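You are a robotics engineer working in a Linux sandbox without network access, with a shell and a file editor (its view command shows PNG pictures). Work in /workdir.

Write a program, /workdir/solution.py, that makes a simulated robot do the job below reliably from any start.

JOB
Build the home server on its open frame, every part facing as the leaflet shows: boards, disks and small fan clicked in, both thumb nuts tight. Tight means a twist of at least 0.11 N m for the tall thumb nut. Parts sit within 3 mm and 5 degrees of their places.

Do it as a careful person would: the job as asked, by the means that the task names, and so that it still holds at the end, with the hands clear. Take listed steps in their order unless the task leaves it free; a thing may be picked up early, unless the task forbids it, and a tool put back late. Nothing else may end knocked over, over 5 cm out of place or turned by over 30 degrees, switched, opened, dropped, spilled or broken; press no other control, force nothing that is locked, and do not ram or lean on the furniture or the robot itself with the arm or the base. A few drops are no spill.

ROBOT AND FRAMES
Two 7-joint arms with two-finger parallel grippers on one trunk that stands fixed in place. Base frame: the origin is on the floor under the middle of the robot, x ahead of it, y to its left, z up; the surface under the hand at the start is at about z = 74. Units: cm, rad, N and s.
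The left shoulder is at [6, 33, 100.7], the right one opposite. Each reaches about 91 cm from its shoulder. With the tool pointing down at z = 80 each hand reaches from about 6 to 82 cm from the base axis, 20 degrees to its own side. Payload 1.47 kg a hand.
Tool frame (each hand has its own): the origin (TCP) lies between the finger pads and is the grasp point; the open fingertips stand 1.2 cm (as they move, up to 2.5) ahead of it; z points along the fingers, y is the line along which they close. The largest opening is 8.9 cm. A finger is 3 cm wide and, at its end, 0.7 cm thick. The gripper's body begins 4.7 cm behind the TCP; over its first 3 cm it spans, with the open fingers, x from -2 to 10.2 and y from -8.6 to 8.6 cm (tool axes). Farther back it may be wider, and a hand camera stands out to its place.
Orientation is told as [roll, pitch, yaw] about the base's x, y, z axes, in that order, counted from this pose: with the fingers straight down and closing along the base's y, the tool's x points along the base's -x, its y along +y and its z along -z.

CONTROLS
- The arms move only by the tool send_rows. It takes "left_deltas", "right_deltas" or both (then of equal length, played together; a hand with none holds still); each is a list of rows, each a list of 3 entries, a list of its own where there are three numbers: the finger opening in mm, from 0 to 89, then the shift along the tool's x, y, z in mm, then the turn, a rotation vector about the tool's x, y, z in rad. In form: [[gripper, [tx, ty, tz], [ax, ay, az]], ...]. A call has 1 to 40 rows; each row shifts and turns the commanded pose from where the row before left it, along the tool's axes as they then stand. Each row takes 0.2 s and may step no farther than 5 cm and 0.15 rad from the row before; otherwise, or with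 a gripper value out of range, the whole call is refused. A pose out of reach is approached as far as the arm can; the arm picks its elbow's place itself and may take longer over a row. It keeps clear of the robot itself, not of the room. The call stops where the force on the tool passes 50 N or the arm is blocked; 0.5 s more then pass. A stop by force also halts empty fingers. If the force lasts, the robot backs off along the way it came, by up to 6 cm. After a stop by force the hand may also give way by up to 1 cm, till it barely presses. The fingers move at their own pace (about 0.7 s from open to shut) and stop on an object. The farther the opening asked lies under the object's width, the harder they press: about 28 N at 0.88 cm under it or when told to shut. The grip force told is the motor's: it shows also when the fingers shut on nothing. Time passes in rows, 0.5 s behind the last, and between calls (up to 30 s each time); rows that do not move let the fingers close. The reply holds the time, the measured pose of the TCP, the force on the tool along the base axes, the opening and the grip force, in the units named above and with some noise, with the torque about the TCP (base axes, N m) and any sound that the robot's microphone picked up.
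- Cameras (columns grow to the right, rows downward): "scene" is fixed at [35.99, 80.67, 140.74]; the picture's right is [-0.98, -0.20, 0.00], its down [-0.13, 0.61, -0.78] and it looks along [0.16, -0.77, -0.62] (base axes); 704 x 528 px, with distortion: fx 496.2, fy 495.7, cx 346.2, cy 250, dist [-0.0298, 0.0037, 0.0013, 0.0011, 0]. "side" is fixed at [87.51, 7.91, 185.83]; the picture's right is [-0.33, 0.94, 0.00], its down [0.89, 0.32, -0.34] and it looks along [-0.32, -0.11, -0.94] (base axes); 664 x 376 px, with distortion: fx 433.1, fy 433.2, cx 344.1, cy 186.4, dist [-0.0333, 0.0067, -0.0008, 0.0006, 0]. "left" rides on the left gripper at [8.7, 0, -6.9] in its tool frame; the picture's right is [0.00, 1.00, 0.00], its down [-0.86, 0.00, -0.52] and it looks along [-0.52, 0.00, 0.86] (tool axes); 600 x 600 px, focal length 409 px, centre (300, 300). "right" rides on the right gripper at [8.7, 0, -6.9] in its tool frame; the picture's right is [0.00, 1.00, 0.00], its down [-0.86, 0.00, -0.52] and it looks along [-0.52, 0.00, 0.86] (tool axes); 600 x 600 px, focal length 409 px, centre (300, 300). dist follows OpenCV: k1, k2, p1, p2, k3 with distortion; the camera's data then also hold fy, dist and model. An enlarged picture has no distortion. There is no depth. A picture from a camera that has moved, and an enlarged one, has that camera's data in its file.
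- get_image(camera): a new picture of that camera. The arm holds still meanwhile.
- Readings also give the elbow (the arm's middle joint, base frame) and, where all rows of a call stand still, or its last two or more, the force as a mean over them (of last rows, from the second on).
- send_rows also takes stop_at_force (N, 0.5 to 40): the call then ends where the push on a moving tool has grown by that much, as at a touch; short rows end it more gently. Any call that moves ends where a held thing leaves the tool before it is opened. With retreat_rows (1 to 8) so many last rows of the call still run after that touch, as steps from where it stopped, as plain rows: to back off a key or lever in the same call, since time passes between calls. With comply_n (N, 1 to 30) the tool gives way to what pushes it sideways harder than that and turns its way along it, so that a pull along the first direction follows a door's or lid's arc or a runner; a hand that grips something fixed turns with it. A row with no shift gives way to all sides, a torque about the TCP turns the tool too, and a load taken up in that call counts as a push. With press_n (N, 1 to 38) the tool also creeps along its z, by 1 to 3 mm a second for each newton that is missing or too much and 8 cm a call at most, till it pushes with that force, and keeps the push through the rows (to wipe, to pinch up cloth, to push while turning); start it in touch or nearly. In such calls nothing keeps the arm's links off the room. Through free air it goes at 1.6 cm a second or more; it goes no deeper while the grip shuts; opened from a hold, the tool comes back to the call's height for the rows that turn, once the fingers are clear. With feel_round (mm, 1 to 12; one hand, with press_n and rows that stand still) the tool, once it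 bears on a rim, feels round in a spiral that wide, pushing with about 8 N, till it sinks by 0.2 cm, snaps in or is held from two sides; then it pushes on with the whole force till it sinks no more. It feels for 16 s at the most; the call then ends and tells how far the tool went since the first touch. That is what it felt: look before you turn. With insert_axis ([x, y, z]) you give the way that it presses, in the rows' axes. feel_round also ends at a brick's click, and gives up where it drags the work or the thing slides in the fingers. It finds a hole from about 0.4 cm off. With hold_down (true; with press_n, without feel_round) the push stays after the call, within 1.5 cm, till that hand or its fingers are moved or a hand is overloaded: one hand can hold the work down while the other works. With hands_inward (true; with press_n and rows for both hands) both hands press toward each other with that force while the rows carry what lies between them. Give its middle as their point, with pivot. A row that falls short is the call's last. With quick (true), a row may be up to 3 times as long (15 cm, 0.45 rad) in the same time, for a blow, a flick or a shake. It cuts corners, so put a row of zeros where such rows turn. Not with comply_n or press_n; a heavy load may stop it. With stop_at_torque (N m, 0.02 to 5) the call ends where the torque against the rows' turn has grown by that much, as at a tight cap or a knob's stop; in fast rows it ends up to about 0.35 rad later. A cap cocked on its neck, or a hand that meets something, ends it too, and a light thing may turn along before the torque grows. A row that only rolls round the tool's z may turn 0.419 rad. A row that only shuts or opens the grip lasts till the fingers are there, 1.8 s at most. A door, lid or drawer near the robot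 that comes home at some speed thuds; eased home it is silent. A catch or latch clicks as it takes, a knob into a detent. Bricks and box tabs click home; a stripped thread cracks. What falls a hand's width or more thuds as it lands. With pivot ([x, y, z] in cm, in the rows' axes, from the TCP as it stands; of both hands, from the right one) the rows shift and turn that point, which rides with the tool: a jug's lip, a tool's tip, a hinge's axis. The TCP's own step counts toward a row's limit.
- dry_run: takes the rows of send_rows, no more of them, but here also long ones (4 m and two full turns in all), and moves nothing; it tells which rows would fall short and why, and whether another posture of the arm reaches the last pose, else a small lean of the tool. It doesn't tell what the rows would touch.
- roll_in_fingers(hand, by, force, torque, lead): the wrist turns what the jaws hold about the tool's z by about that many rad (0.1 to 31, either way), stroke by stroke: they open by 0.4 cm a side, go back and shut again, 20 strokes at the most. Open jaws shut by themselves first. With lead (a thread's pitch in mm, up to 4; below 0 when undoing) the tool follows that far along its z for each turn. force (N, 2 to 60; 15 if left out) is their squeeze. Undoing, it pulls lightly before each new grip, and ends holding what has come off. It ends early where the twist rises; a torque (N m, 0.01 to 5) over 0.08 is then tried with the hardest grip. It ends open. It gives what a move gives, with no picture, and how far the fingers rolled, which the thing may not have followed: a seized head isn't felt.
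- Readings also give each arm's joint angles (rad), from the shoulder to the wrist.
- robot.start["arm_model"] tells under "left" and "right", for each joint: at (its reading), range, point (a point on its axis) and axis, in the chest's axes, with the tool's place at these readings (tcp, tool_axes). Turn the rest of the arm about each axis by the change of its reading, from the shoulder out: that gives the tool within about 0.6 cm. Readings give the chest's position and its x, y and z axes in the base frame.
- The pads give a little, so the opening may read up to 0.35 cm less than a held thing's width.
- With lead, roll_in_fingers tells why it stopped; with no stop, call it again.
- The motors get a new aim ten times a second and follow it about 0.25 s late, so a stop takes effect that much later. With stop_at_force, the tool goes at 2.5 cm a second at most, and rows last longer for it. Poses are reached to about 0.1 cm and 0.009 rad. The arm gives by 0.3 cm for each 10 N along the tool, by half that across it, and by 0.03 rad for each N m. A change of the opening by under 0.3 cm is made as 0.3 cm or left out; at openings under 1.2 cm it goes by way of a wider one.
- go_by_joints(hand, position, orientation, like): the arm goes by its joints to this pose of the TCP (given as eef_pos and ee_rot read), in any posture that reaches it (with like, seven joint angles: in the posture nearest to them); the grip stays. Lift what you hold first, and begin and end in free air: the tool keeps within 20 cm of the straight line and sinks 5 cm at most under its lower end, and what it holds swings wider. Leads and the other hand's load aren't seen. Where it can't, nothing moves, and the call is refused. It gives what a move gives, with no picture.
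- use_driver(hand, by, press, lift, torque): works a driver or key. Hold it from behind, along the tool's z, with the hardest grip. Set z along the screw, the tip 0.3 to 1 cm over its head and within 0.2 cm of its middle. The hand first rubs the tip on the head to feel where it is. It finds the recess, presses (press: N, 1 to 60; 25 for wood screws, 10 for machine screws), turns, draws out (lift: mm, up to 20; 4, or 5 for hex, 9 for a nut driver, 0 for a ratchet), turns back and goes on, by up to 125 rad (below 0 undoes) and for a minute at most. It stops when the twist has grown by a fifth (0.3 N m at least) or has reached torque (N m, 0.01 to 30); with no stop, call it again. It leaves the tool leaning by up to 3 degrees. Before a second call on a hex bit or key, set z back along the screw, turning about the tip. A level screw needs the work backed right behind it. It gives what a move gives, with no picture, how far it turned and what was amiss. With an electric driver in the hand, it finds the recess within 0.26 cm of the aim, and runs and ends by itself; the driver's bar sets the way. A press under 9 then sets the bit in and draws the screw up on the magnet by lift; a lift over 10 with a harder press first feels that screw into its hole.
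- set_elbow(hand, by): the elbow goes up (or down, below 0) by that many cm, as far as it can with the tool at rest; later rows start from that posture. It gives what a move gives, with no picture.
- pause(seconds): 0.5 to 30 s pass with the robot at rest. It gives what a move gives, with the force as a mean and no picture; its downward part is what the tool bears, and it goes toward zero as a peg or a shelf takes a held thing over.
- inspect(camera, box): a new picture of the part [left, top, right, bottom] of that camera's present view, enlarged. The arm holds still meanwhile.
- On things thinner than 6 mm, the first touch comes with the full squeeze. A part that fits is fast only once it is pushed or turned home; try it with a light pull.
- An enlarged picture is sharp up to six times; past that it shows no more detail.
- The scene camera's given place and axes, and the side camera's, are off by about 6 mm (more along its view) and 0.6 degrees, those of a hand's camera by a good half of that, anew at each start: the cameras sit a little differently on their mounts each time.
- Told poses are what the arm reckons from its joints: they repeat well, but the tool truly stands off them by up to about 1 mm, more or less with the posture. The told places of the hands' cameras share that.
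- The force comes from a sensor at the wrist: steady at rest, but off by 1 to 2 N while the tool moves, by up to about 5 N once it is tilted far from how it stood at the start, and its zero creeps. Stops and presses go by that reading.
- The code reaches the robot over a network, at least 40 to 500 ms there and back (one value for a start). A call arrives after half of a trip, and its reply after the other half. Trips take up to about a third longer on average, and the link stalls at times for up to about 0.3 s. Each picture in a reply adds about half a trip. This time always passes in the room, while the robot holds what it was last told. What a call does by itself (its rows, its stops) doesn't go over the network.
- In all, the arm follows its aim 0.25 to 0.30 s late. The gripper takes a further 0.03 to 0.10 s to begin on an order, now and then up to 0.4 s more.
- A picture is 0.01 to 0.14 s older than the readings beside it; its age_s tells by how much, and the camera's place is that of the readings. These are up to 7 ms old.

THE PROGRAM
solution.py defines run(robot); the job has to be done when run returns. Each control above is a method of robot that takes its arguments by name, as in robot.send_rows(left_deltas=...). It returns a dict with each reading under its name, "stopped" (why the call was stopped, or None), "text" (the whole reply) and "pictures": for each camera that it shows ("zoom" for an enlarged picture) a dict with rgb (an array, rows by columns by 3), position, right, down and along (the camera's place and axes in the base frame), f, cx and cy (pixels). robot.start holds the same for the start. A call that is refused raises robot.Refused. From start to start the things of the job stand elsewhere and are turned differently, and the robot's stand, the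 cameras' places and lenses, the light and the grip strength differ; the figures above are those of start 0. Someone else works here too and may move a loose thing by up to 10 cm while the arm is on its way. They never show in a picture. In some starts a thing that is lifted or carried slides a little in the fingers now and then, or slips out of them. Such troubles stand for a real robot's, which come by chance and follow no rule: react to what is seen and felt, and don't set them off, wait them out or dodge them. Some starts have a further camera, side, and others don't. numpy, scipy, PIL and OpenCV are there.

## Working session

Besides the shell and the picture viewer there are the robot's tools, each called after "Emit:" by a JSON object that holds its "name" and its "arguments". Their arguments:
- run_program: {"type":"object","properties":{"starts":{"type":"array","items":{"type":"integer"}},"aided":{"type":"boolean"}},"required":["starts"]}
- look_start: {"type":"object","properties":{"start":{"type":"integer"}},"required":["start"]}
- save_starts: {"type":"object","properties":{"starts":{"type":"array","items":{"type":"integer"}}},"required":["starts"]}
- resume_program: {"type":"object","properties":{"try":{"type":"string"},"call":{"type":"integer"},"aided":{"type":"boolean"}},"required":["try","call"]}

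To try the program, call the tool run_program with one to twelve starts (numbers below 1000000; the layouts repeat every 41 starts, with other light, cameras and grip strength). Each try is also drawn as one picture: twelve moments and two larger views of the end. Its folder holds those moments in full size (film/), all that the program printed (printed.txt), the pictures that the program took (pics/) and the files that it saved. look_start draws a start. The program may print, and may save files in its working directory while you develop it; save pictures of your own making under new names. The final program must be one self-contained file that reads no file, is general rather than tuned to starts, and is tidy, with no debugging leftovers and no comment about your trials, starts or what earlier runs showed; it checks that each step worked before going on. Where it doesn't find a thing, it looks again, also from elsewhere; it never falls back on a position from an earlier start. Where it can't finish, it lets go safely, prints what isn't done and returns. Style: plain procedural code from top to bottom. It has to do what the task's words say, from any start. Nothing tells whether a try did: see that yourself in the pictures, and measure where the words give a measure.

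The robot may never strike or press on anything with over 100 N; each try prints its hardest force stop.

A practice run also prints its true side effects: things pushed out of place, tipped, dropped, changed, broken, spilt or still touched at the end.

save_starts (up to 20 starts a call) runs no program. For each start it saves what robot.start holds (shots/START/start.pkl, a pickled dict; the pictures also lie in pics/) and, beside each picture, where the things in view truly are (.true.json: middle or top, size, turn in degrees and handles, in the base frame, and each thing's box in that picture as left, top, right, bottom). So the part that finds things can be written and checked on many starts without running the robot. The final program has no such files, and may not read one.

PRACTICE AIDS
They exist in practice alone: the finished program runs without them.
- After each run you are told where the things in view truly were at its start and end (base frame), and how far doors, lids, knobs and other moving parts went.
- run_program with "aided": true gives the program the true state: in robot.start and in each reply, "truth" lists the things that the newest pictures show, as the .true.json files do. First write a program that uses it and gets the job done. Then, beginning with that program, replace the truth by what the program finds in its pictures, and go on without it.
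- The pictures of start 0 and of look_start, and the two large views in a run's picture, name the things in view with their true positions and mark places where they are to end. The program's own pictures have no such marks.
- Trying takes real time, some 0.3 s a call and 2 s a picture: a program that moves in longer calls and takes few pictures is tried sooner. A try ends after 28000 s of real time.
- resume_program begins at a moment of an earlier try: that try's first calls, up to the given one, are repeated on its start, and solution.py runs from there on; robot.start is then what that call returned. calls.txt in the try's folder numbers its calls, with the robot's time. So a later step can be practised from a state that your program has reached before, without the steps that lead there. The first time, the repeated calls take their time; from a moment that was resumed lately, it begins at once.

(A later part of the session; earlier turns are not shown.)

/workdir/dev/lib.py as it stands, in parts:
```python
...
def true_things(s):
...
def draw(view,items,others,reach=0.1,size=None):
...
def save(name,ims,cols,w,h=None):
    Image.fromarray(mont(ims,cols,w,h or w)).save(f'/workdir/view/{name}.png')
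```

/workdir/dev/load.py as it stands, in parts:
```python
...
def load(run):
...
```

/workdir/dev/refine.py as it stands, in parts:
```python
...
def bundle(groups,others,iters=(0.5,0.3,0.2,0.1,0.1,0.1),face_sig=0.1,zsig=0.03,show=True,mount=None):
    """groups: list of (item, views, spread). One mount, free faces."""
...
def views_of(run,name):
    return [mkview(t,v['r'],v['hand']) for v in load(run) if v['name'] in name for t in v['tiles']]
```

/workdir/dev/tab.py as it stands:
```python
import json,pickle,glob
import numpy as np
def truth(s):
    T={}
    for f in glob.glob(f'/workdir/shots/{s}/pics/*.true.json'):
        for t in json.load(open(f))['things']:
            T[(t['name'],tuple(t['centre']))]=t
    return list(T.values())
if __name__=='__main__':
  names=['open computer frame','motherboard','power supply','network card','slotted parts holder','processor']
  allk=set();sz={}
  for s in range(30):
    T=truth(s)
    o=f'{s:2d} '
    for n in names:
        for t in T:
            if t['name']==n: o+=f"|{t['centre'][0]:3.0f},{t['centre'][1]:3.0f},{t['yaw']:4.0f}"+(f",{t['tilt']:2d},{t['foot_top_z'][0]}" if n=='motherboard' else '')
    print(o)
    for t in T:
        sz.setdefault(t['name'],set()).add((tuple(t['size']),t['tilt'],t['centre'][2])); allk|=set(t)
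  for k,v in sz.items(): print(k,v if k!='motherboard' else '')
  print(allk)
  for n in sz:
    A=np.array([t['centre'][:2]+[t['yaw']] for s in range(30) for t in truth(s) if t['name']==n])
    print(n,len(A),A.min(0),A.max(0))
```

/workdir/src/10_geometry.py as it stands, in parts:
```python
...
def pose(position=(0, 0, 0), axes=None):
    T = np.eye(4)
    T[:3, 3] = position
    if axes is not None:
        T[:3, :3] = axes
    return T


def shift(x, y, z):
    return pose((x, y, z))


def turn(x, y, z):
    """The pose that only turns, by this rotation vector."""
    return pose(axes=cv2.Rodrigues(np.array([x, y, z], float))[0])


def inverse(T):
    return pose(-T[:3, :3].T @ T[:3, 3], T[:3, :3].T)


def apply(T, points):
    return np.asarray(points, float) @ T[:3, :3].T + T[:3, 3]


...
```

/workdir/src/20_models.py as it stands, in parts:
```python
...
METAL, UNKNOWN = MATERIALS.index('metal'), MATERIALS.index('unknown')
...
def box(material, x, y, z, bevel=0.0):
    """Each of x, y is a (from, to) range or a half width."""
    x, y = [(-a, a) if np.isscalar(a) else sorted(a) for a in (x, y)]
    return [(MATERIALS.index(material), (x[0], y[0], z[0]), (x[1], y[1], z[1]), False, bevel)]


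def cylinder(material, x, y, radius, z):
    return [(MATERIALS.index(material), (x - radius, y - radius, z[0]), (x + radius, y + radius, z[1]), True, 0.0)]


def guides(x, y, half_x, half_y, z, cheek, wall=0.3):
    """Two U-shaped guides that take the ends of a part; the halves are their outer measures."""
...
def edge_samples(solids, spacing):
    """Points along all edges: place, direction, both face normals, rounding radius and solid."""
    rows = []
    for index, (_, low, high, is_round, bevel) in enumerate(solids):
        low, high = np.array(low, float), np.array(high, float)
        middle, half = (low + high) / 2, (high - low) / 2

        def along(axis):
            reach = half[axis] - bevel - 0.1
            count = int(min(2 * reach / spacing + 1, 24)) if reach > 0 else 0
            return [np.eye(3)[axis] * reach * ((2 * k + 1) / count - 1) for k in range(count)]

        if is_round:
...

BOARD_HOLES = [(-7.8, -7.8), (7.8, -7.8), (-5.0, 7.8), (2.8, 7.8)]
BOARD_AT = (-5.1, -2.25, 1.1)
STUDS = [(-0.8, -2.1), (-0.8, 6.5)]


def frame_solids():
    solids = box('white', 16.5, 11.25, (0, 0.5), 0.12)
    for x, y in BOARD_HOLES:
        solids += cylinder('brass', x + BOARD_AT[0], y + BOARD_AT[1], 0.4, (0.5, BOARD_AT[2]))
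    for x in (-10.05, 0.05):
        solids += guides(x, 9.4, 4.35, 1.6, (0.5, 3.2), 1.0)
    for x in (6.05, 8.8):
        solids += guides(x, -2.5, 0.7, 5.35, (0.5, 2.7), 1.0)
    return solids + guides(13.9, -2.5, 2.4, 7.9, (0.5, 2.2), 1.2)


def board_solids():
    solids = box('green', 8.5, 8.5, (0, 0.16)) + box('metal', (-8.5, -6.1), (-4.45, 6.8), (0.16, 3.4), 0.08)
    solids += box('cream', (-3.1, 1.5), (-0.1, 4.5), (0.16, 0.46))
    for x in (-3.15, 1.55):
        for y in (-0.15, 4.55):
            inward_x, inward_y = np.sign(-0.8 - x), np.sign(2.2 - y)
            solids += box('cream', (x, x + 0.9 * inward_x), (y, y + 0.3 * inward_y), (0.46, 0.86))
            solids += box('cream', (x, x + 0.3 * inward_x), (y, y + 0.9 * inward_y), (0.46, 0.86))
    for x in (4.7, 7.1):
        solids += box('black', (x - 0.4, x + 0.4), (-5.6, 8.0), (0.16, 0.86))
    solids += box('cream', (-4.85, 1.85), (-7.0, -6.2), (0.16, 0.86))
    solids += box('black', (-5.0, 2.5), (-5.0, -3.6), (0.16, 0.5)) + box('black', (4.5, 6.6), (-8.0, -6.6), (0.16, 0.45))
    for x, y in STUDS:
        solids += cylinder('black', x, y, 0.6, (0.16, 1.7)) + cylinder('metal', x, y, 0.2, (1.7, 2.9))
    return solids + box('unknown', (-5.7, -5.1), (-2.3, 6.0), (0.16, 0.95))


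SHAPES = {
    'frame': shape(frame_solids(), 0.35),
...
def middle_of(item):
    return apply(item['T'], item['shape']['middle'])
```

```bash
cd /workdir && ls start0/pics shots/0/pics runs/009_start1 runs/009_start1/* | head -80; cat solution.py | head -80; ls view
```

```text
runs/009_start1/calls.txt
runs/009_start1/film.png
runs/009_start1/printed.txt
runs/009_start1/solution.py
runs/009_start1/views.pkl

runs/009_start1:
calls.txt
film
film.png
pics
printed.txt
solution.py
views.pkl

runs/009_start1/film:
00_0s.png
01_6s.png
02_16s.png
03_16s.png
04_22s.png
05_27s.png
06_35s.png
07_40s.png
08_45s.png
09_45s.png
10_51s.png
11_54s.png

runs/009_start1/pics:
000_left.json
000_left.png
000_right.json
000_right.png
000_scene.json
000_scene.png
000_side.json
000_side.png
005_zoom.json
005_zoom.png
006_zoom.json
006_zoom.png
007_zoom.json
007_zoom.png
008_zoom.json
008_zoom.png
012_zoom.json
012_zoom.png
013_zoom.json
013_zoom.png
014_zoom.json
014_zoom.png
015_zoom.json
015_zoom.png
019_zoom.json
019_zoom.png
020_zoom.json
020_zoom.png
021_zoom.json
021_zoom.png
022_zoom.json
022_zoom.png
026_zoom.json
026_zoom.png
027_zoom.json
027_zoom.png
028_zoom.json
028_zoom.png
029_zoom.json
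029_zoom.png
034_zoom.json
034_zoom.png
035_zoom.json
035_zoom.png
036_zoom.json
036_zoom.png
037_zoom.json
037_zoom.png
041_zoom.json
041_zoom.png
import numpy as np
from scipy.spatial.transform import Rotation as Rot
R0=np.diag([-1.,1,-1])
def tool_R(rpy): return Rot.from_euler('xyz',rpy).as_matrix()@R0
def pose(r,h): return np.array(r[h+'_eef_pos'],float), tool_R(r[h+'_ee_rot'])
def rows_to(p0,Ra,p1,Rb,g,step=4.5,turn=0.14):
    rv=Rot.from_matrix(Ra.T@Rb).as_rotvec()
    n=int(max(1,np.ceil(np.linalg.norm(p1-p0)/step),np.ceil(np.linalg.norm(rv)/turn)))
    rows=[];R=Ra
    for i in range(n):
        rows.append([g,list(R.T@(p1-p0)/n*10),list(rv/n)])
        R=R@Rot.from_rotvec(rv/n).as_matrix()
    return rows
def goto(robot,r,h,p,R,g=89,**k):
    p0,Ra=pose(r,h)
    rows=rows_to(p0,Ra,np.array(p,float),R,g)
    for i in range(0,len(rows),40):
        r=robot.send_rows(**{h+'_deltas':rows[i:i+40]},**k)
    return r
CAM_P=np.array([8.7,0,-6.9])
_a=np.array([-0.5169,0,0.856]);_a/=np.linalg.norm(_a)
CAM_R=np.column_stack([[0,1,0],np.cross(_a,[0,1,0]),_a])
def look_pose(P,d,yaw,pitch=0.):
    R=Rot.from_euler('z',yaw).as_matrix()@tool_R([0,pitch,0])
    c=np.array(P,float)-d*(R@CAM_R[:,2])
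    return c-R@CAM_P,R
def eul(R): return list(Rot.from_matrix(R@R0).as_euler('xyz'))
def jump(robot,r,h,p,R):
    try:
        r=robot.go_by_joints(hand=h,position=list(map(float,p)),orientation=eul(R))
    except robot.Refused as e:
        print('refused',h,np.round(p,1),np.round(eul(R),2),e); return r,False
    return r,True
def zoom(robot,h,size,c=(300,300)):
    return robot.inspect(camera=h,box=[int(c[0]-size/2),int(c[1]-size/2),int(c[0]+size/2),int(c[1]+size/2)])
import pickle,time
def run(robot):
    r=robot.start
    T={}
    for t in r['truth']: T.setdefault(t['name'],[]).append(t)
    fx=T['open computer frame'][0]['centre'][0]
    out=[]
    def keep(n,q): out.append((n,'x',{k:v for k,v in r.items() if k!='pictures'},list(q['pictures'].values())[0]))
    def pr(n,h='left'): print(n,r['time'],r[h+'_eef_pos'],r[h+'_ee_rot'],r[h+'_joint angles'],r[h+'_wrist_force'],r['stopped'])
    if fx==58.2:   # gripper pictures
        r,_=jump(robot,r,'left',[45,25,105],tool_R([0,0,-np.pi/2])@Rot.from_rotvec([0,-0.9,0]).as_matrix() if 0 else Rot.from_euler('z',-np.pi/2).as_matrix()@tool_R([0,-0.9,0]))
        for yaw,g in((0,89),(0,20),(np.pi/2,20),(np.pi,20)):
            r,_=jump(robot,r,'right',[45,-8,100],tool_R([0,0,yaw]))
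            r=robot.send_rows(right_deltas=[[g,[0,0,0],[0,0,0]]])
            keep('g',robot.get_image(camera='left'))
    elif fx==66.5:  # tracking
        pr('start')
        for d in ([20,0,0],[0.5,0,0],[0.5,0,0],[-0.5,0,0],[-0.5,0,0],[0,0.3,0],[0,0.3,0],[0,0,0],[0,0,0]):
            r=robot.send_rows(left_deltas=[[89,d,[0,0,0]]]); pr(d)
        r=robot.send_rows(left_deltas=[[89,[-30,30,0],[0,0,-0.14]]]*4); pr('big')
        r=robot.pause(seconds=0.5); pr('pause')
        r=robot.pause(seconds=1); pr('pause')
        r=robot.send_rows(left_deltas=[[89,[0,0,0],[0,0,0]]]); pr('zero')
        r,_=jump(robot,r,'right',[35,-45,105],tool_R([0,0,3.0]))
        r=goto(robot,r,'left',[55,30,98],tool_R([0,0,2]))
        for k in range(3):
          for p,y in(([60,0,98],3),([35,0,95],4),([40,60,95],3),([55,30,98],2)):
            r=goto(robot,r,'left',p,tool_R([0,0,y])); pr('loop')
    else:  # frame loose?
        c=np.array(T['open computer frame'][0]['centre'])
        r,_=jump(robot,r,'left',[35,40,105],tool_R([0,0,3.0]))
        r,_=jump(robot,r,'right',[c[0]+15,c[1]-8,95],tool_R([0,0,np.pi/2]))
        r=goto(robot,r,'right',[c[0]+14,c[1]-8,78],tool_R([0,0,np.pi/2]),g=0); pr('above','right')
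        r=robot.send_rows(right_deltas=[[0,[0,0,3],[0,0,0]]]*8,stop_at_force=4); pr('touch','right'); print(r['text'][:300])
        r=robot.send_rows(right_deltas=[[0,[0,0,-1.5],[0,0,0]]]); pr('up','right')
        for i in range(8):
            r=robot.send_rows(right_deltas=[[0,[0,-5,0],[0,0,0]]]*2 if tool_R(r['right_ee_rot'])[0,1]>0 else [[0,[0,5,0],[0,0,0]]]*2,stop_at_force=25); pr('pull','right')
        r=robot.send_rows(right_deltas=[[0,[0,0,-30],[0,0,0]]]*3)
    pickle.dump(out,open('views.pkl','wb'))
a.png
b.png
c.png
m_hand.png
m_scene.png
```

View /workdir/start0/pics/000_scene.png

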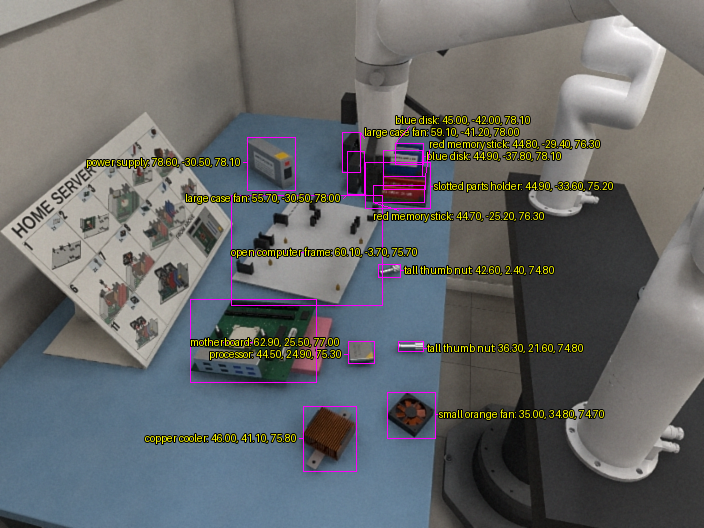

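```bash
cd /workdir/dev && python3 -c "
from tab import *
for t in truth(1): print(t)
s=pickle.load(open('/workdir/shots/1/start.pkl','rb'))
print([k for k in s])
print(json.dumps(s['arm_model'])[:2500])
"; cat ../runs/010_start1/calls.txt | head -20
```

```text
{'name': 'open computer frame', 'centre': [58.2, 9.2, 75.7], 'size': [33.0, 22.5, 3.4], 'yaw': -92.0, 'tilt': 0, 'foot_top_z': [74.0, 77.4], 'box': [0, 206, 210, 420]}
{'name': 'processor', 'centre': [52.2, 34.0, 75.3], 'size': [4.0, 4.0, 0.7], 'yaw': -97.0, 'tilt': 0, 'foot_top_z': [75.0, 75.7], 'box': [259, 242, 308, 289]}
{'name': 'copper cooler', 'centre': [52.0, 56.1, 75.8], 'size': [5.6, 10.2, 3.6], 'yaw': 90.0, 'tilt': 0, 'foot_top_z': [74.0, 77.6], 'box': [490, 205, 585, 309]}
{'name': 'large case fan', 'centre': [60.2, -23.3, 78.0], 'size': [8.0, 8.0, 2.5], 'yaw': -78.0, 'tilt': 90, 'foot_top_z': [74.0, 82.0]}
{'name': 'large case fan', 'centre': [73.5, -23.8, 78.0], 'size': [8.0, 8.0, 2.5], 'yaw': -115.0, 'tilt': 90, 'foot_top_z': [74.0, 82.0]}
{'name': 'power supply', 'centre': [68.2, -13.3, 78.1], 'size': [4.0, 15.0, 8.2], 'yaw': -95.0, 'tilt': 0, 'foot_top_z': [74.0, 82.1]}
{'name': 'motherboard', 'centre': [65.9, 39.7, 77.1], 'size': [17.0, 17.0, 3.4], 'yaw': -80.0, 'tilt': 0, 'foot_top_z': [75.4, 78.8], 'box': [243, 304, 429, 446]}
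{'name': 'small orange fan', 'centre': [41.9, 54.7, 74.7], 'size': [5.0, 5.0, 1.4], 'yaw': -66.0, 'tilt': 0, 'foot_top_z': [74.0, 75.4], 'box': [504, 96, 588, 189]}
{'name': 'tall thumb nut', 'centre': [40.4, -7.0, 74.8], 'size': [1.7, 1.6, 4.2], 'yaw': -150.0, 'tilt': 89, 'foot_top_z': [74.0, 75.6]}
{'name': 'tall thumb nut', 'centre': [42.4, 45.6, 74.8], 'size': [1.7, 1.6, 4.2], 'yaw': -152.0, 'tilt': 89, 'foot_top_z': [74.0, 75.6], 'box': [401, 127, 461, 172]}
{'name': 'red memory stick', 'centre': [46.4, -15.1, 76.3], 'size': [0.7, 13.3, 3.4], 'yaw': -83.0, 'tilt': 1, 'foot_top_z': [74.6, 78.0]}
{'name': 'blue disk', 'centre': [47.8, -27.5, 78.1], 'size': [0.7, 10.0, 7.0], 'yaw': -83.0, 'tilt': 0, 'foot_top_z': [74.6, 81.6]}
{'name': 'red memory stick', 'centre': [46.8, -19.2, 76.3], 'size': [0.7, 13.3, 3.4], 'yaw': -83.0, 'tilt': 1, 'foot_top_z': [74.6, 78.0]}
{'name': 'blue disk', 'centre': [48.3, -31.7, 78.1], 'size': [0.7, 10.0, 7.0], 'yaw': -83.0, 'tilt': 0, 'foot_top_z': [74.6, 81.6]}
{'name': 'network card', 'centre': [71.1, -39.3, 74.7], 'size': [9.2, 1.8, 6.6], 'yaw': 137.0, 'tilt': 90, 'foot_top_z': [73.6, 75.8]}
{'name': 'slotted parts holder', 'centre': [47.3, -23.4, 75.2], 'size': [20.0, 15.0, 2.4], 'yaw': -83.0, 'tilt': 0, 'foot_top_z': [74.0, 76.4]}
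['stopped', 'text', 'time', 'left_eef_pos', 'left_ee_rot', 'left_wrist_force', 'left_moment', 'left_gripper_width', 'left_gripper_force', 'left_joint angles', 'left_elbow', 'right_eef_pos', 'right_ee_rot', 'right_wrist_force', 'right_moment', 'right_gripper_width', 'right_gripper_force', 'right_joint angles', 'right_elbow', 'chest position', 'chest axes', 'pictures', 'arm_model']
{"left": {"at": [-1.12277, -0.53809, 0.86848, 2.21011, 0.41521, 1.32104, 2.70264], "range": [[-3.05433, 3.05433], [-2.02458, 2.05949], [-3.05433, 3.05433], [-0.05236, 3.15905], [-3.05433, 3.05433], [-1.65806, 3.10669], [-3.05433, 3.05433]], "point": [[6.0, 33.0, 0.0], [6.0, 33.0, 0.0], [-0.5, 19.47, 25.16], [4.37, 20.36, 26.9], [37.33, 32.36, 25.32], [37.33, 32.36, 25.32], [44.22, 35.59, 15.62]], "axis": [[0.0, 0.0, -1.0], [-0.9013, 0.4332, 0.0], [0.222, 0.4619, -0.8587], [-0.2983, 0.8706, 0.3912], [-0.8774, -0.4114, 0.2467], [-0.4245, 0.9054, 0.0003], [-0.0003, -0.0005, 1.0]], "slides": [false, false, false, false, false, false, false], "tcp": [44.22, 35.6, 0.64], "tool_axes": [[-1.0, 0.0005, -0.0003], [0.0005, 1.0, 0.0005], [0.0003, 0.0005, -1.0]]}, "right": {"at": [0.53983, 0.02758, 0.0651, 1.87274, -0.00227, 1.2425, -2.53561], "range": [[-3.05433, 3.05433], [-2.02458, 2.05949], [-3.05433, 3.05433], [-0.05236, 3.15905], [-3.05433, 3.05433], [-1.65806, 3.10669], [-3.05433, 3.05433]], "point": [[6.0, -33.0, 0.0], [6.0, -33.0, 0.0], [6.69, -32.58, 29.29], [11.01, -29.6, 29.14], [39.73, -9.74, 25.4], [39.73, -9.74, 25.4], [45.97, -5.42, 15.69]], "axis": [[0.0, 0.0, 1.0], [-0.514, 0.8578, 0.0], [0.0237, 0.0142, 0.9996], [-0.5687, 0.8226, 0.0018], [0.778, 0.5386, -0.3235], [-0.5693, 0.8221, -0.0004], [-0.0007, -0.001, -1.0]], "slides": [false, false, false, false, false, false, false], "tcp": [45.96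, -5.44, 0.71], "tool_axes": [[-1.0, 0.0004, 0.0007], [0.0004, 1.0, -0.001], [-0.0007, -0.001, -1.0]]}}
1 2.7 s go_by_joints
2 3.9 s go_by_joints
3 4.9 s send_rows
4 5.1 s get_image
5 6.3 s go_by_joints
6 7.9 s send_rows
7 8.2 s get_image
8 13.8 s go_by_joints
9 14.8 s send_rows
10 15.1 s get_image
11 17.3 s go_by_joints
12 18.3 s send_rows
13 18.6 s get_image
```

```bash
cd /workdir && python3 - <<'E'
import re
p='src/20_models.py'; s=open(p).read()
a=s.index("BOARD_HOLES ="); b=s.index("SHAPES = {")
s=s[:a]+'''BOARD_HOLES = [(-7.8, -7.8), (7.8, -7.8), (-5.0, 7.8), (2.8, 7.8)]
BOARD_AT = (-5.0, -2.2, 1.1)
STUDS = [(-0.8, -2.1), (-0.8, 6.5)]


def frame_solids():
    solids = box('white', 16.5, 11.25, (0, 0.5), 0.12)
    for x, y in BOARD_HOLES:
        solids += cylinder('brass', x + BOARD_AT[0], y + BOARD_AT[1], 0.4, (0.5, BOARD_AT[2]))
    for x in (-10.0, 0.0):
        solids += guides(x, 9.3, 4.35, 1.6, (0.5, 3.15), 1.1)
    for x in (6.0, 8.8):
        solids += guides(x, -2.5, 0.7, 5.35, (0.5, 2.7), 1.1)
    return solids + guides(13.8, -2.5, 2.4, 7.9, (0.5, 2.15), 1.5, 0.35)


def board_solids():
    solids = box('green', 8.5, 8.5, (0, 0.16)) + box('metal', (-8.5, -6.1), (-4.45, 6.75), (0.16, 3.35), 0.08)
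    solids += box('cream', (-3.1, 1.5), (-0.1, 4.5), (0.16, 0.46))
    for x in (-3.13, 1.53):
        for y in (-0.13, 4.53):
            inward_x, inward_y = np.sign(-0.8 - x), np.sign(2.2 - y)
            solids += box('cream', (x, x + 0.9 * inward_x), (y, y + 0.3 * inward_y), (0.46, 0.86))
            solids += box('cream', (x, x + 0.3 * inward_x), (y, y + 0.9 * inward_y), (0.46, 0.86))
    for x in (4.7, 7.1):
        solids += box('black', (x - 0.4, x + 0.4), (-5.6, 8.0), (0.16, 0.86))
    solids += box('cream', (-4.8, 1.8), (-7.0, -6.2), (0.16, 0.86))
    solids += box('black', (-5.0, 2.5), (-5.0, -3.6), (0.16, 0.56)) + box('black', (4.5, 6.6), (-8.0, -6.6), (0.16, 0.46))
    for x, y in STUDS:
        solids += cylinder('black', x, y, 0.6, (0.16, 1.7)) + cylinder('metal', x, y, 0.2, (1.7, 3.1))
    return solids + box('unknown', (-5.7, -5.1), (-2.3, 6.0), (0.16, 0.95))


'''+s[b:]
s=s.replace("    for index, (_, low, high, is_round, bevel) in enumerate(solids):\n","    for index, (material, low, high, is_round, bevel) in enumerate(solids):\n        if material == UNKNOWN:\n            continue\n")
open(p,'w').write(s)
E
cd dev && cat > t2.py <<'E'
from refine import *
W=true_things(1); g=lambda k:[t for t in W if t['kind']==k]
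ims=[]
for n in ['cpu','cooler','nut','sfan']:
    V=views_of('008_start1',[n]); print(n,len(V),[int(v['f']) for v in V])
    ims+=[(n,v['rgb']) for v in V[:4]]
save('a',ims,4,400)
E
python3 t2.py
```

```text
cpu 2 [2063, 2063]
cooler 4 [1197, 1197, 1197, 1197]
nut 3 [2383, 2383, 2383]
sfan 2 [1792, 1792]
```

View /workdir/view/a.png

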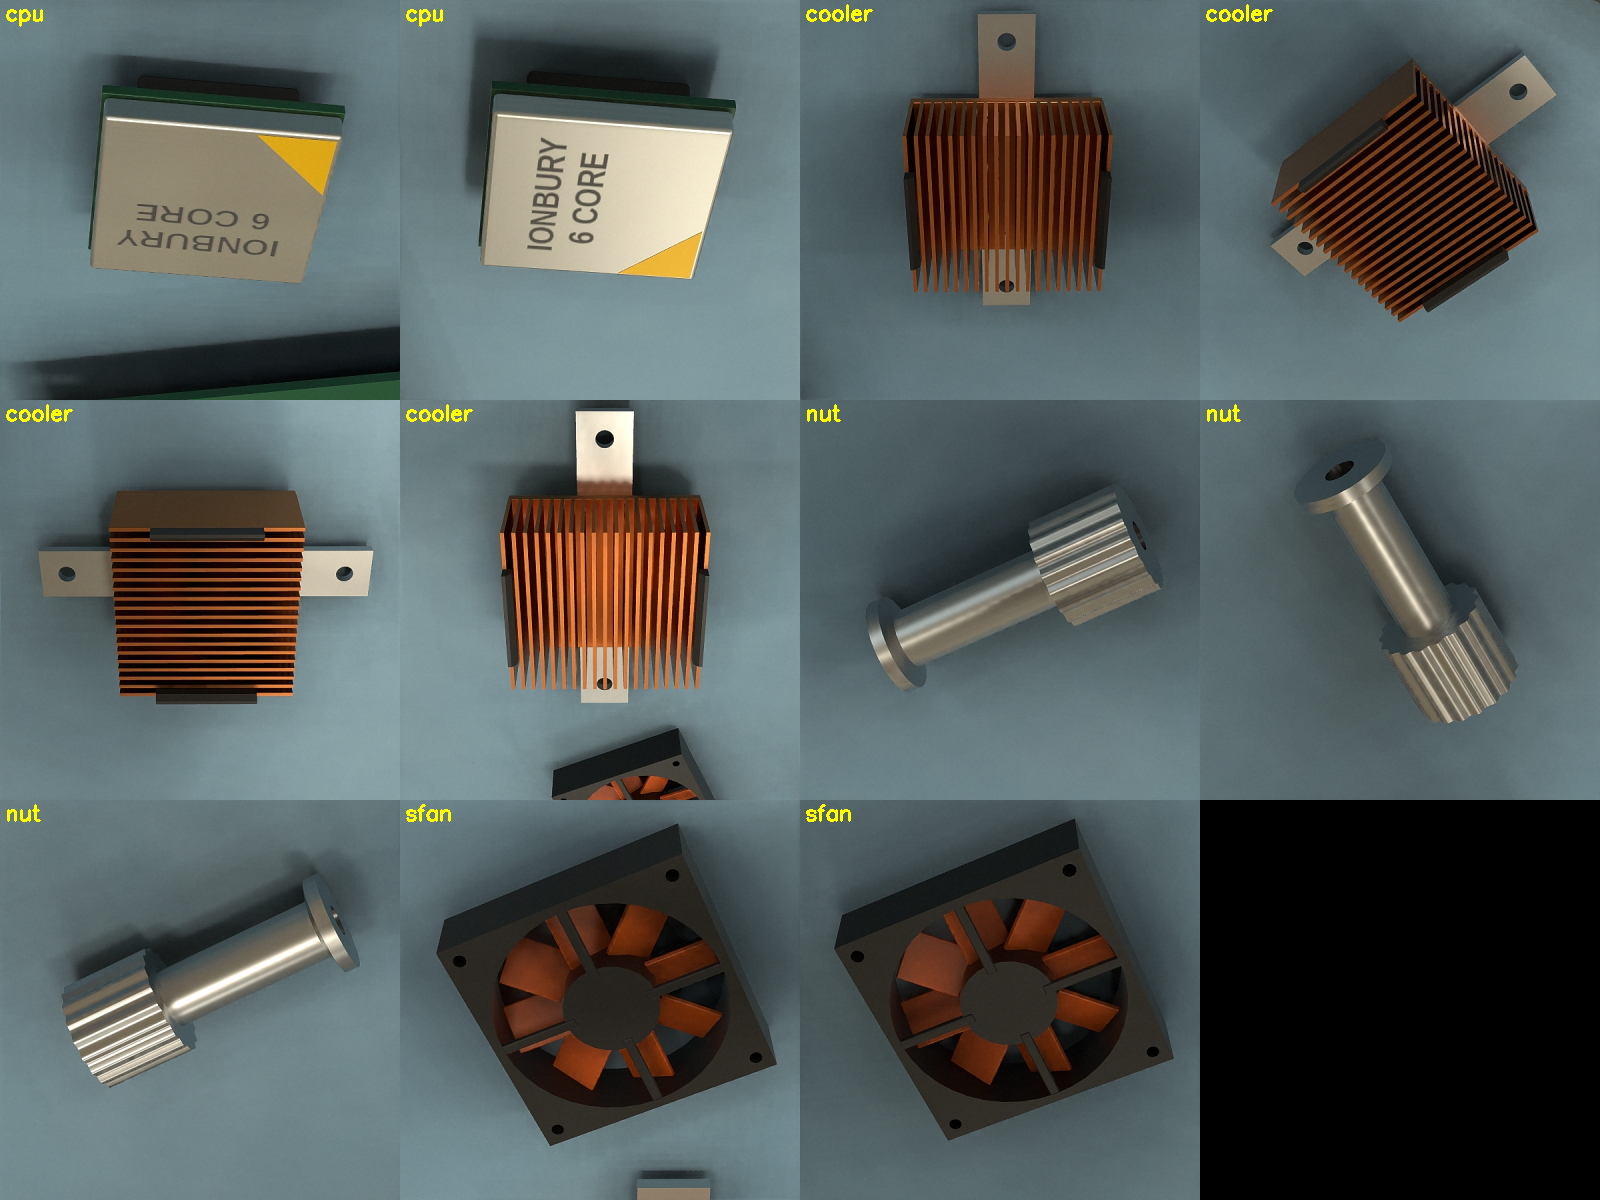

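```bash
cd /workdir/dev && cat > t2.py <<'E'
from refine import *
W=true_things(1); g=lambda k:[t for t in W if t['kind']==k]
flat=[1,1,0.03,.002,.002,.05]
G=[];ims=[]
for n,k in [('cpu','processor'),('cooler','cooler'),('nut','nut'),('sfan','small fan')]:
    V=views_of('008_start1',[n])
    for v in V: v['T']=v['T']@shift(-0.245,0.32,0)
    c=apply(V[0]['T'],[0,0,18]); it=min(g(k),key=lambda t:np.linalg.norm(middle_of(t)[:2]-c[:2]))
    if k=='nut':
        best=[]
        for fl in (0,np.pi):
            j=dict(it); m=pose(middle_of(it)); j['T']=m@turn(0,0,fl)@inverse(m)@it['T']; best.append((fit(j,V,[w for w in W if w is not it],flat),fl,j['T']))
        it['T']=max(best,key=lambda b:b[0])[2]
    print(k,fit(it,V,W,flat))
    G.append((it,V,flat))
bundle(G,W,iters=(0.3,0.2,0.1,0.1,0.1))
for it,V,_ in G: ims+=[(it['kind'],draw(v,[it],W)) for v in V[:2]]
save('a',ims,4,400)
E
python3 t2.py
cat > t3.py <<'E'
from refine import *
for run in ['009_start2','009_start20']:
  print([(v['name'],v['hand'],len(v['tiles']),int(v['pic']['f'])) for v in load(run)])
save('b',[(v['name'],v['pic']['rgb']) for v in load('009_start2')+load('009_start20') if v['name']!='fing'],5,320)
E
python3 t3.py
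```

```text
processor 0.6573426573426573
cooler 0.6295081967213115
nut 0.6337209302325582
small fan 0.7543859649122807
mount [0.09  0.052 0.085 0.002 0.001 0.001] +- [0.081 0.082 0.143 0.003 0.003 0.005]
processor moved [-0.014  0.161  0.001 -0.    -0.     0.008]
cooler moved [-0.039  0.109 -0.013 -0.001  0.     0.   ]
nut moved [-0.017 -0.113  0.017  0.     0.    -0.008]
small fan moved [-0.12   0.044 -0.004 -0.    -0.     0.002]
cooler 0 copper -2.82 2.73 | -2.56 2.56 | 0.86 3.27
cooler 1 metal -0.79 0.81 | -5.09 5.08 | 0.66 0.71
cooler 3 black 2.58 2.83 | - 1.49 | 3.09 3.55
cooler 4 black -2.79 -2.54 | -1.51 - | 3.19 3.54
nut 0 metal c -0.01 0.04 r 0.74 z -0.01 0.20
nut 1 metal c 0.01 0.08 r 0.45 z - -
nut 2 metal c 0.00 0.08 r 0.83 z 2.81 4.20
processor 0 green - 2.01 | -1.86 1.93 | -0.13 -
processor 1 metal -1.94 1.96 | -1.99 1.92 | 0.26 0.77
small fan 0 black -2.50 2.50 | -2.50 2.50 | -0.01 1.38
[('card', 'right', 1, 1403), ('card', 'right', 1, 1403), ('card', 'right', 1, 1403), ('holder', 'right', 4, 1693), ('holder', 'right', 4, 1693), ('holder', 'right', 4, 1693), ('holder', 'right', 4, 1693), ('psu', 'right', 1, 1072), ('psu', 'right', 1, 1072), ('psu', 'right', 1, 1072)]
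[('fan', 'right', 1, 1387), ('fan', 'right', 1, 1387), ('fan', 'right', 1, 1387), ('fan2', 'right', 1, 1387), ('card', 'right', 1, 1299), ('card', 'right', 1, 1299), ('card', 'right', 1, 1299), ('card', 'right', 1, 1299), ('fing', 'right', 1, 409), ('fing', 'right', 1, 409), ('fing', 'right', 1, 409), ('fing', 'right', 1, 409), ('fing', 'right', 1, 409), ('fing', 'right', 1, 409)]
```

View /workdir/view/b.png

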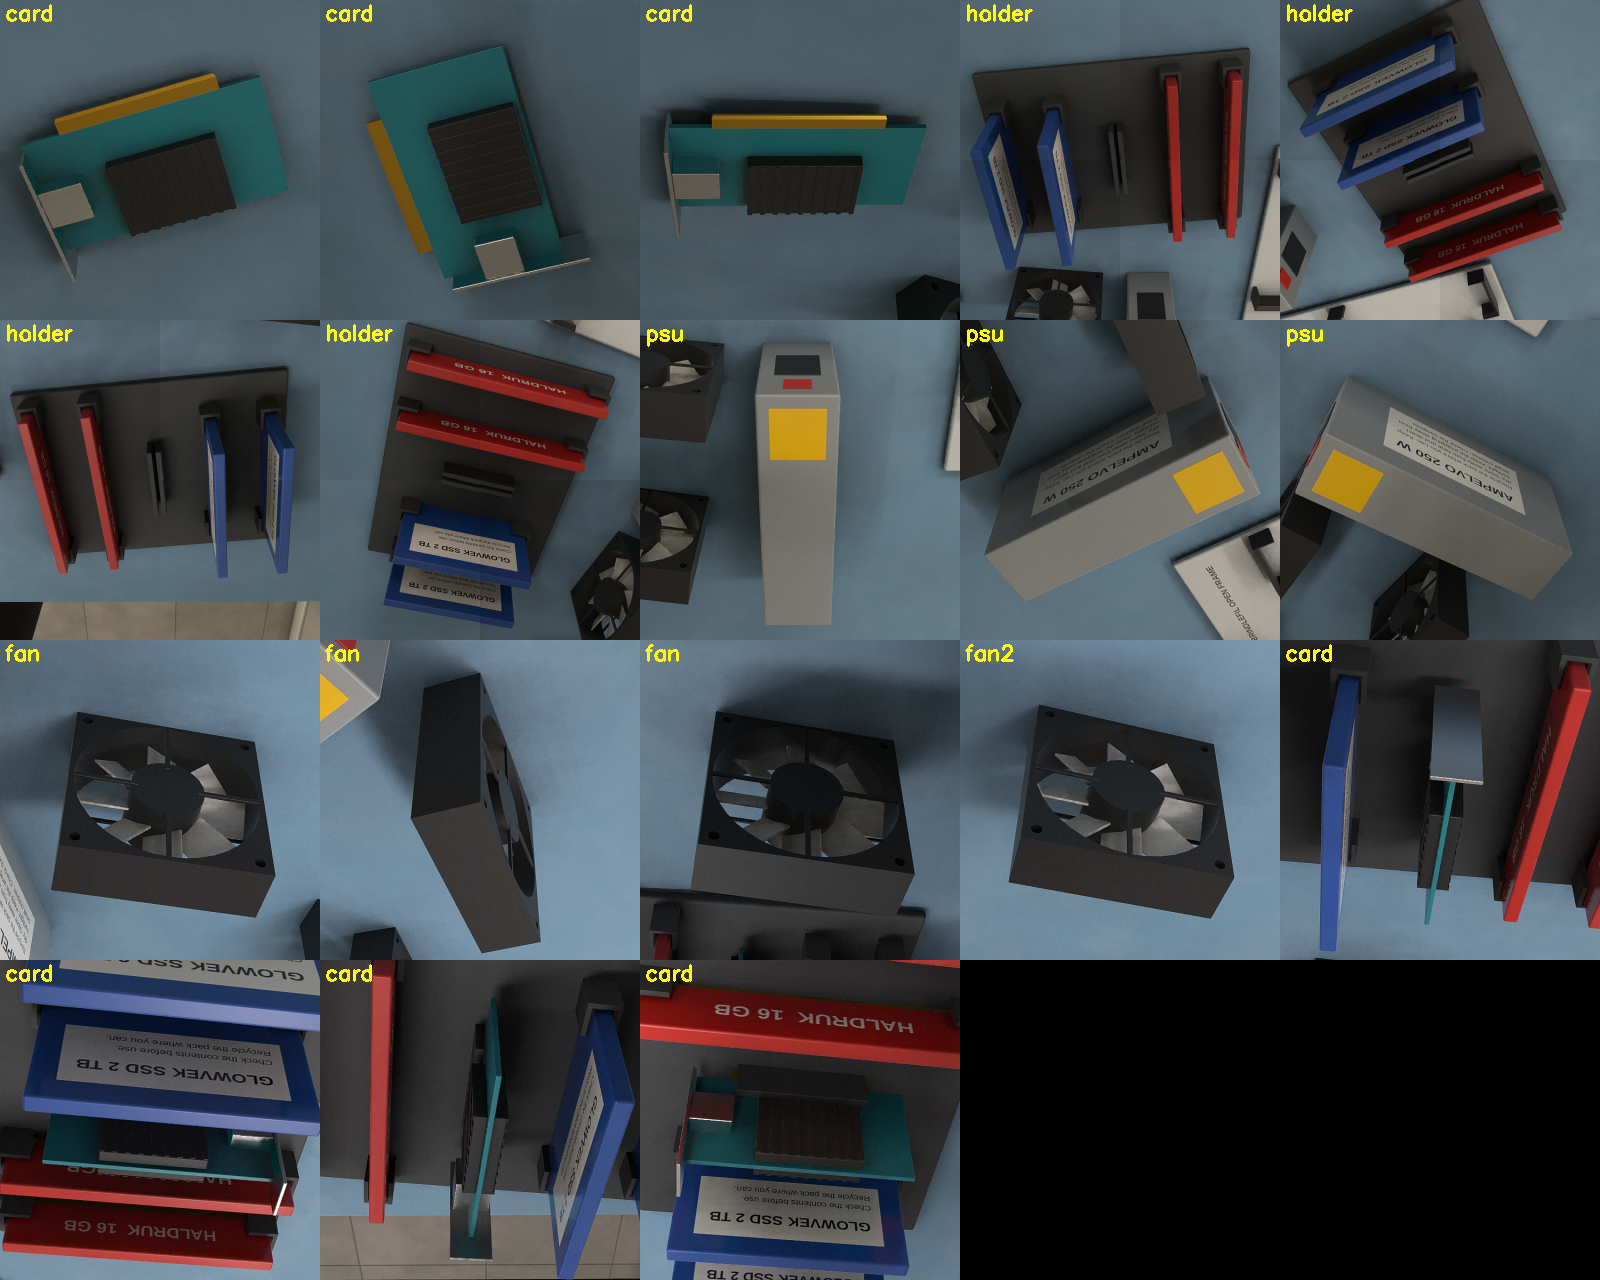

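```bash
cd /workdir/dev && cat > t3.py <<'E'
from refine import *
flat=[1,1,0.03,.002,.002,.05]; loose=[.5,.5,.05,.03,.03,.05]
def flips(it,V,W,opts,sp):
    best=[]
    for F in opts:
        j=dict(it); m=it['T']@pose(it['shape']['middle']); j['T']=m@F@inverse(m)@it['T']; best.append((fit(j,V,[w for w in W if w is not it],sp),j['T']))
    print([round(b[0],2) for b in best]); it['T']=max(best,key=lambda b:b[0])[1]
I=np.eye(4); Z=turn(0,0,np.pi)
W=true_things(2); g=lambda k:[t for t in W if t['kind']==k]
Vc,Vh,Vp=[views_of('009_start2',[n]) for n in ('card','holder','psu')]
c=g('card')[0]; print(c['truth'],c['T'])
flips(c,Vc,W,[I,Z,turn(np.pi,0,0),turn(0,np.pi,0)],loose); flips(g('power supply')[0],Vp,W,[I,Z],flat); flips(g('holder')[0],Vh,W,[I,Z],flat)
G=[(c,Vc,[.5,.5,.1,.05,.05,.05]),(g('power supply')[0],Vp,flat),(g('holder')[0],Vh,flat)]+[(m,Vh,[.5,.5,.03,.02,.02,.05]) for m in g('memory')+g('disk')]
for it,V,sp in G: print(it['kind'],fit(it,V,W,sp))
bundle(G,W,iters=(0.4,0.3,0.2,0.1,0.1,0.1))
print(c['T'])
for m in g('memory')+g('disk'): print((inverse(g('holder')[0]['T'])@m['T'])[:3,3])
ims=[('c',draw(v,[c],W)) for v in Vc]+[('h',draw(v,g('holder')+g('memory')+g('disk'),W)) for v in (Vh[0],Vh[2],Vh[13])]
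W=true_things(20)
Vf,Vc=views_of('009_start20',['fan']),views_of('009_start20',['card'])
cc=apply(Vf[0]['T'],[0,0,22]); f=min(g('large fan'),key=lambda t:np.linalg.norm(middle_of(t)[:2]-cc[:2])); c=g('card')[0]; print(c['truth'])
flips(c,Vc,W,[I,Z],loose)
G=[(f,Vf,flat),(c,Vc,[.5,.5,.03,.02,.02,.05])]
for it,V,sp in G: print(it['kind'],fit(it,V,W,sp))
bundle(G,W,iters=(0.4,0.3,0.2,0.1,0.1,0.1))
print(c['T'], inverse(g('holder')[0]['T'])@c['T'])
ims+=[('c',draw(v,[c],W)) for v in Vc[:2]]
save('a',ims,4,400)
E
python3 t3.py
```

```text
{'name': 'network card', 'centre': [72.0, -54.5, 74.7], 'size': [9.2, 1.8, 6.6], 'yaw': 107.0, 'tilt': 90, 'foot_top_z': [73.6, 75.8]} [[ -0.292  -0.      0.956  68.822]
 [  0.956  -0.      0.292 -55.393]
 [  0.      1.      0.     74.7  ]
 [  0.      0.      0.      1.   ]]
[0.58, 0.31, 0.35, 0.25]
[0.35, 0.29]
[0.21, 0.26]
card 0.702928870292887
power supply 0.35368421052631577
holder 0.2744630071599045
memory 0.34870317002881845
memory 0.3583061889250814
disk 0.36363636363636365
disk 0.41569767441860467
mount [ 0.16  -0.377 -0.375  0.002 -0.     0.003] +- [0.04  0.039 0.076 0.001 0.001 0.002]
card moved [ 0.106  0.187 -0.482 -0.006 -0.004 -0.005]
power supply moved [-0.411  0.485 -0.006  0.002 -0.     0.046]
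holder moved [-0.127  0.118  0.01   0.001 -0.003 -0.002]
memory moved [-0.09   0.029  0.033  0.009 -0.002  0.034]
memory moved [ 0.123 -0.202 -0.022 -0.047 -0.015 -0.002]
disk moved [ 0.189  0.037  0.014  0.06  -0.005  0.007]
disk moved [ 0.202 -0.189 -0.004 -0.002 -0.023  0.016]
card 0 teal -4.48 4.52 | -0.07 -0.03 | 0.64 5.60
card 1 brass -3.00 3.05 | -0.02 -0.06 | 0.05 0.62
card 2 black -1.79 2.41 | - 0.51 | 2.21 5.36
card 3 metal - -2.82 | - 0.65 | 2.41 3.98
card 4 metal -4.50 -4.50 | - 0.77 | 1.00 6.59
disk 0 blue -0.35 0.35 | -4.99 5.01 | 0.06 7.06
holder 0 black -9.88 10.07 | -7.62 7.36 | 0.03 0.69
holder 10 black - - | -6.96 - | - -
holder 14 black - 3.74 | - - | - -
holder 20 black - 7.99 | - - | - -
holder 23 black - 7.93 | - - | - -
memory 0 red -0.31 0.36 | -6.63 6.68 | 0.62 3.45
memory 1 brass - 0.03 | - - | 0.04 -
power supply 0 grey -2.02 2.02 | -7.55 7.45 | -0.01 8.14
power supply 1 yellow -1.39 1.39 | -6.85 -4.06 | 8.13 8.14
[[ -0.283  -0.006   0.959  68.873]
 [  0.958   0.047   0.283 -55.326]
 [ -0.046   0.999  -0.008  74.886]
 [  0.      0.      0.      1.   ]]
[8.539 0.496 0.691]
[4.341 0.343 0.708]
[-4.101 -0.117  0.685]
[-8.308 -0.118  0.679]
{'name': 'network card', 'centre': [41.4, -33.7, 77.9], 'size': [9.2, 1.8, 6.6], 'yaw': -7.0, 'tilt': 1, 'foot_top_z': [74.6, 81.2]}
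[0.47, 0.38]
large fan 0.3392857142857143
card 0.5033444816053512
mount [-0.186 -0.222 -0.222  0.004  0.004  0.   ] +- [0.082 0.089 0.171 0.003 0.003 0.004]
large fan moved [-0.095 -0.119  0.012 -0.     0.001  0.019]
card moved [-0.04   0.147 -0.011  0.094 -0.017 -0.011]
card 0 teal -4.42 4.41 | -0.12 0.10 | - 5.40
card 2 black -1.77 2.35 | -0.64 0.61 | 2.26 5.39
card 3 metal - -2.78 | - 0.75 | 2.43 -
card 4 metal -4.46 -4.46 | -0.86 0.91 | - 6.56
large fan 0 black -3.96 3.96 | -1.23 1.23 | 0.12 8.01
[[  0.993   0.116  -0.001  41.432]
 [ -0.116   0.993  -0.019 -33.627]
 [ -0.002   0.019   1.     74.709]
 [  0.      0.      0.      1.   ]] [[-0.006 -1.     0.019  0.023]
 [ 1.    -0.006  0.002  0.035]
 [-0.002  0.019  1.     0.709]
 [ 0.     0.     0.     1.   ]]
```

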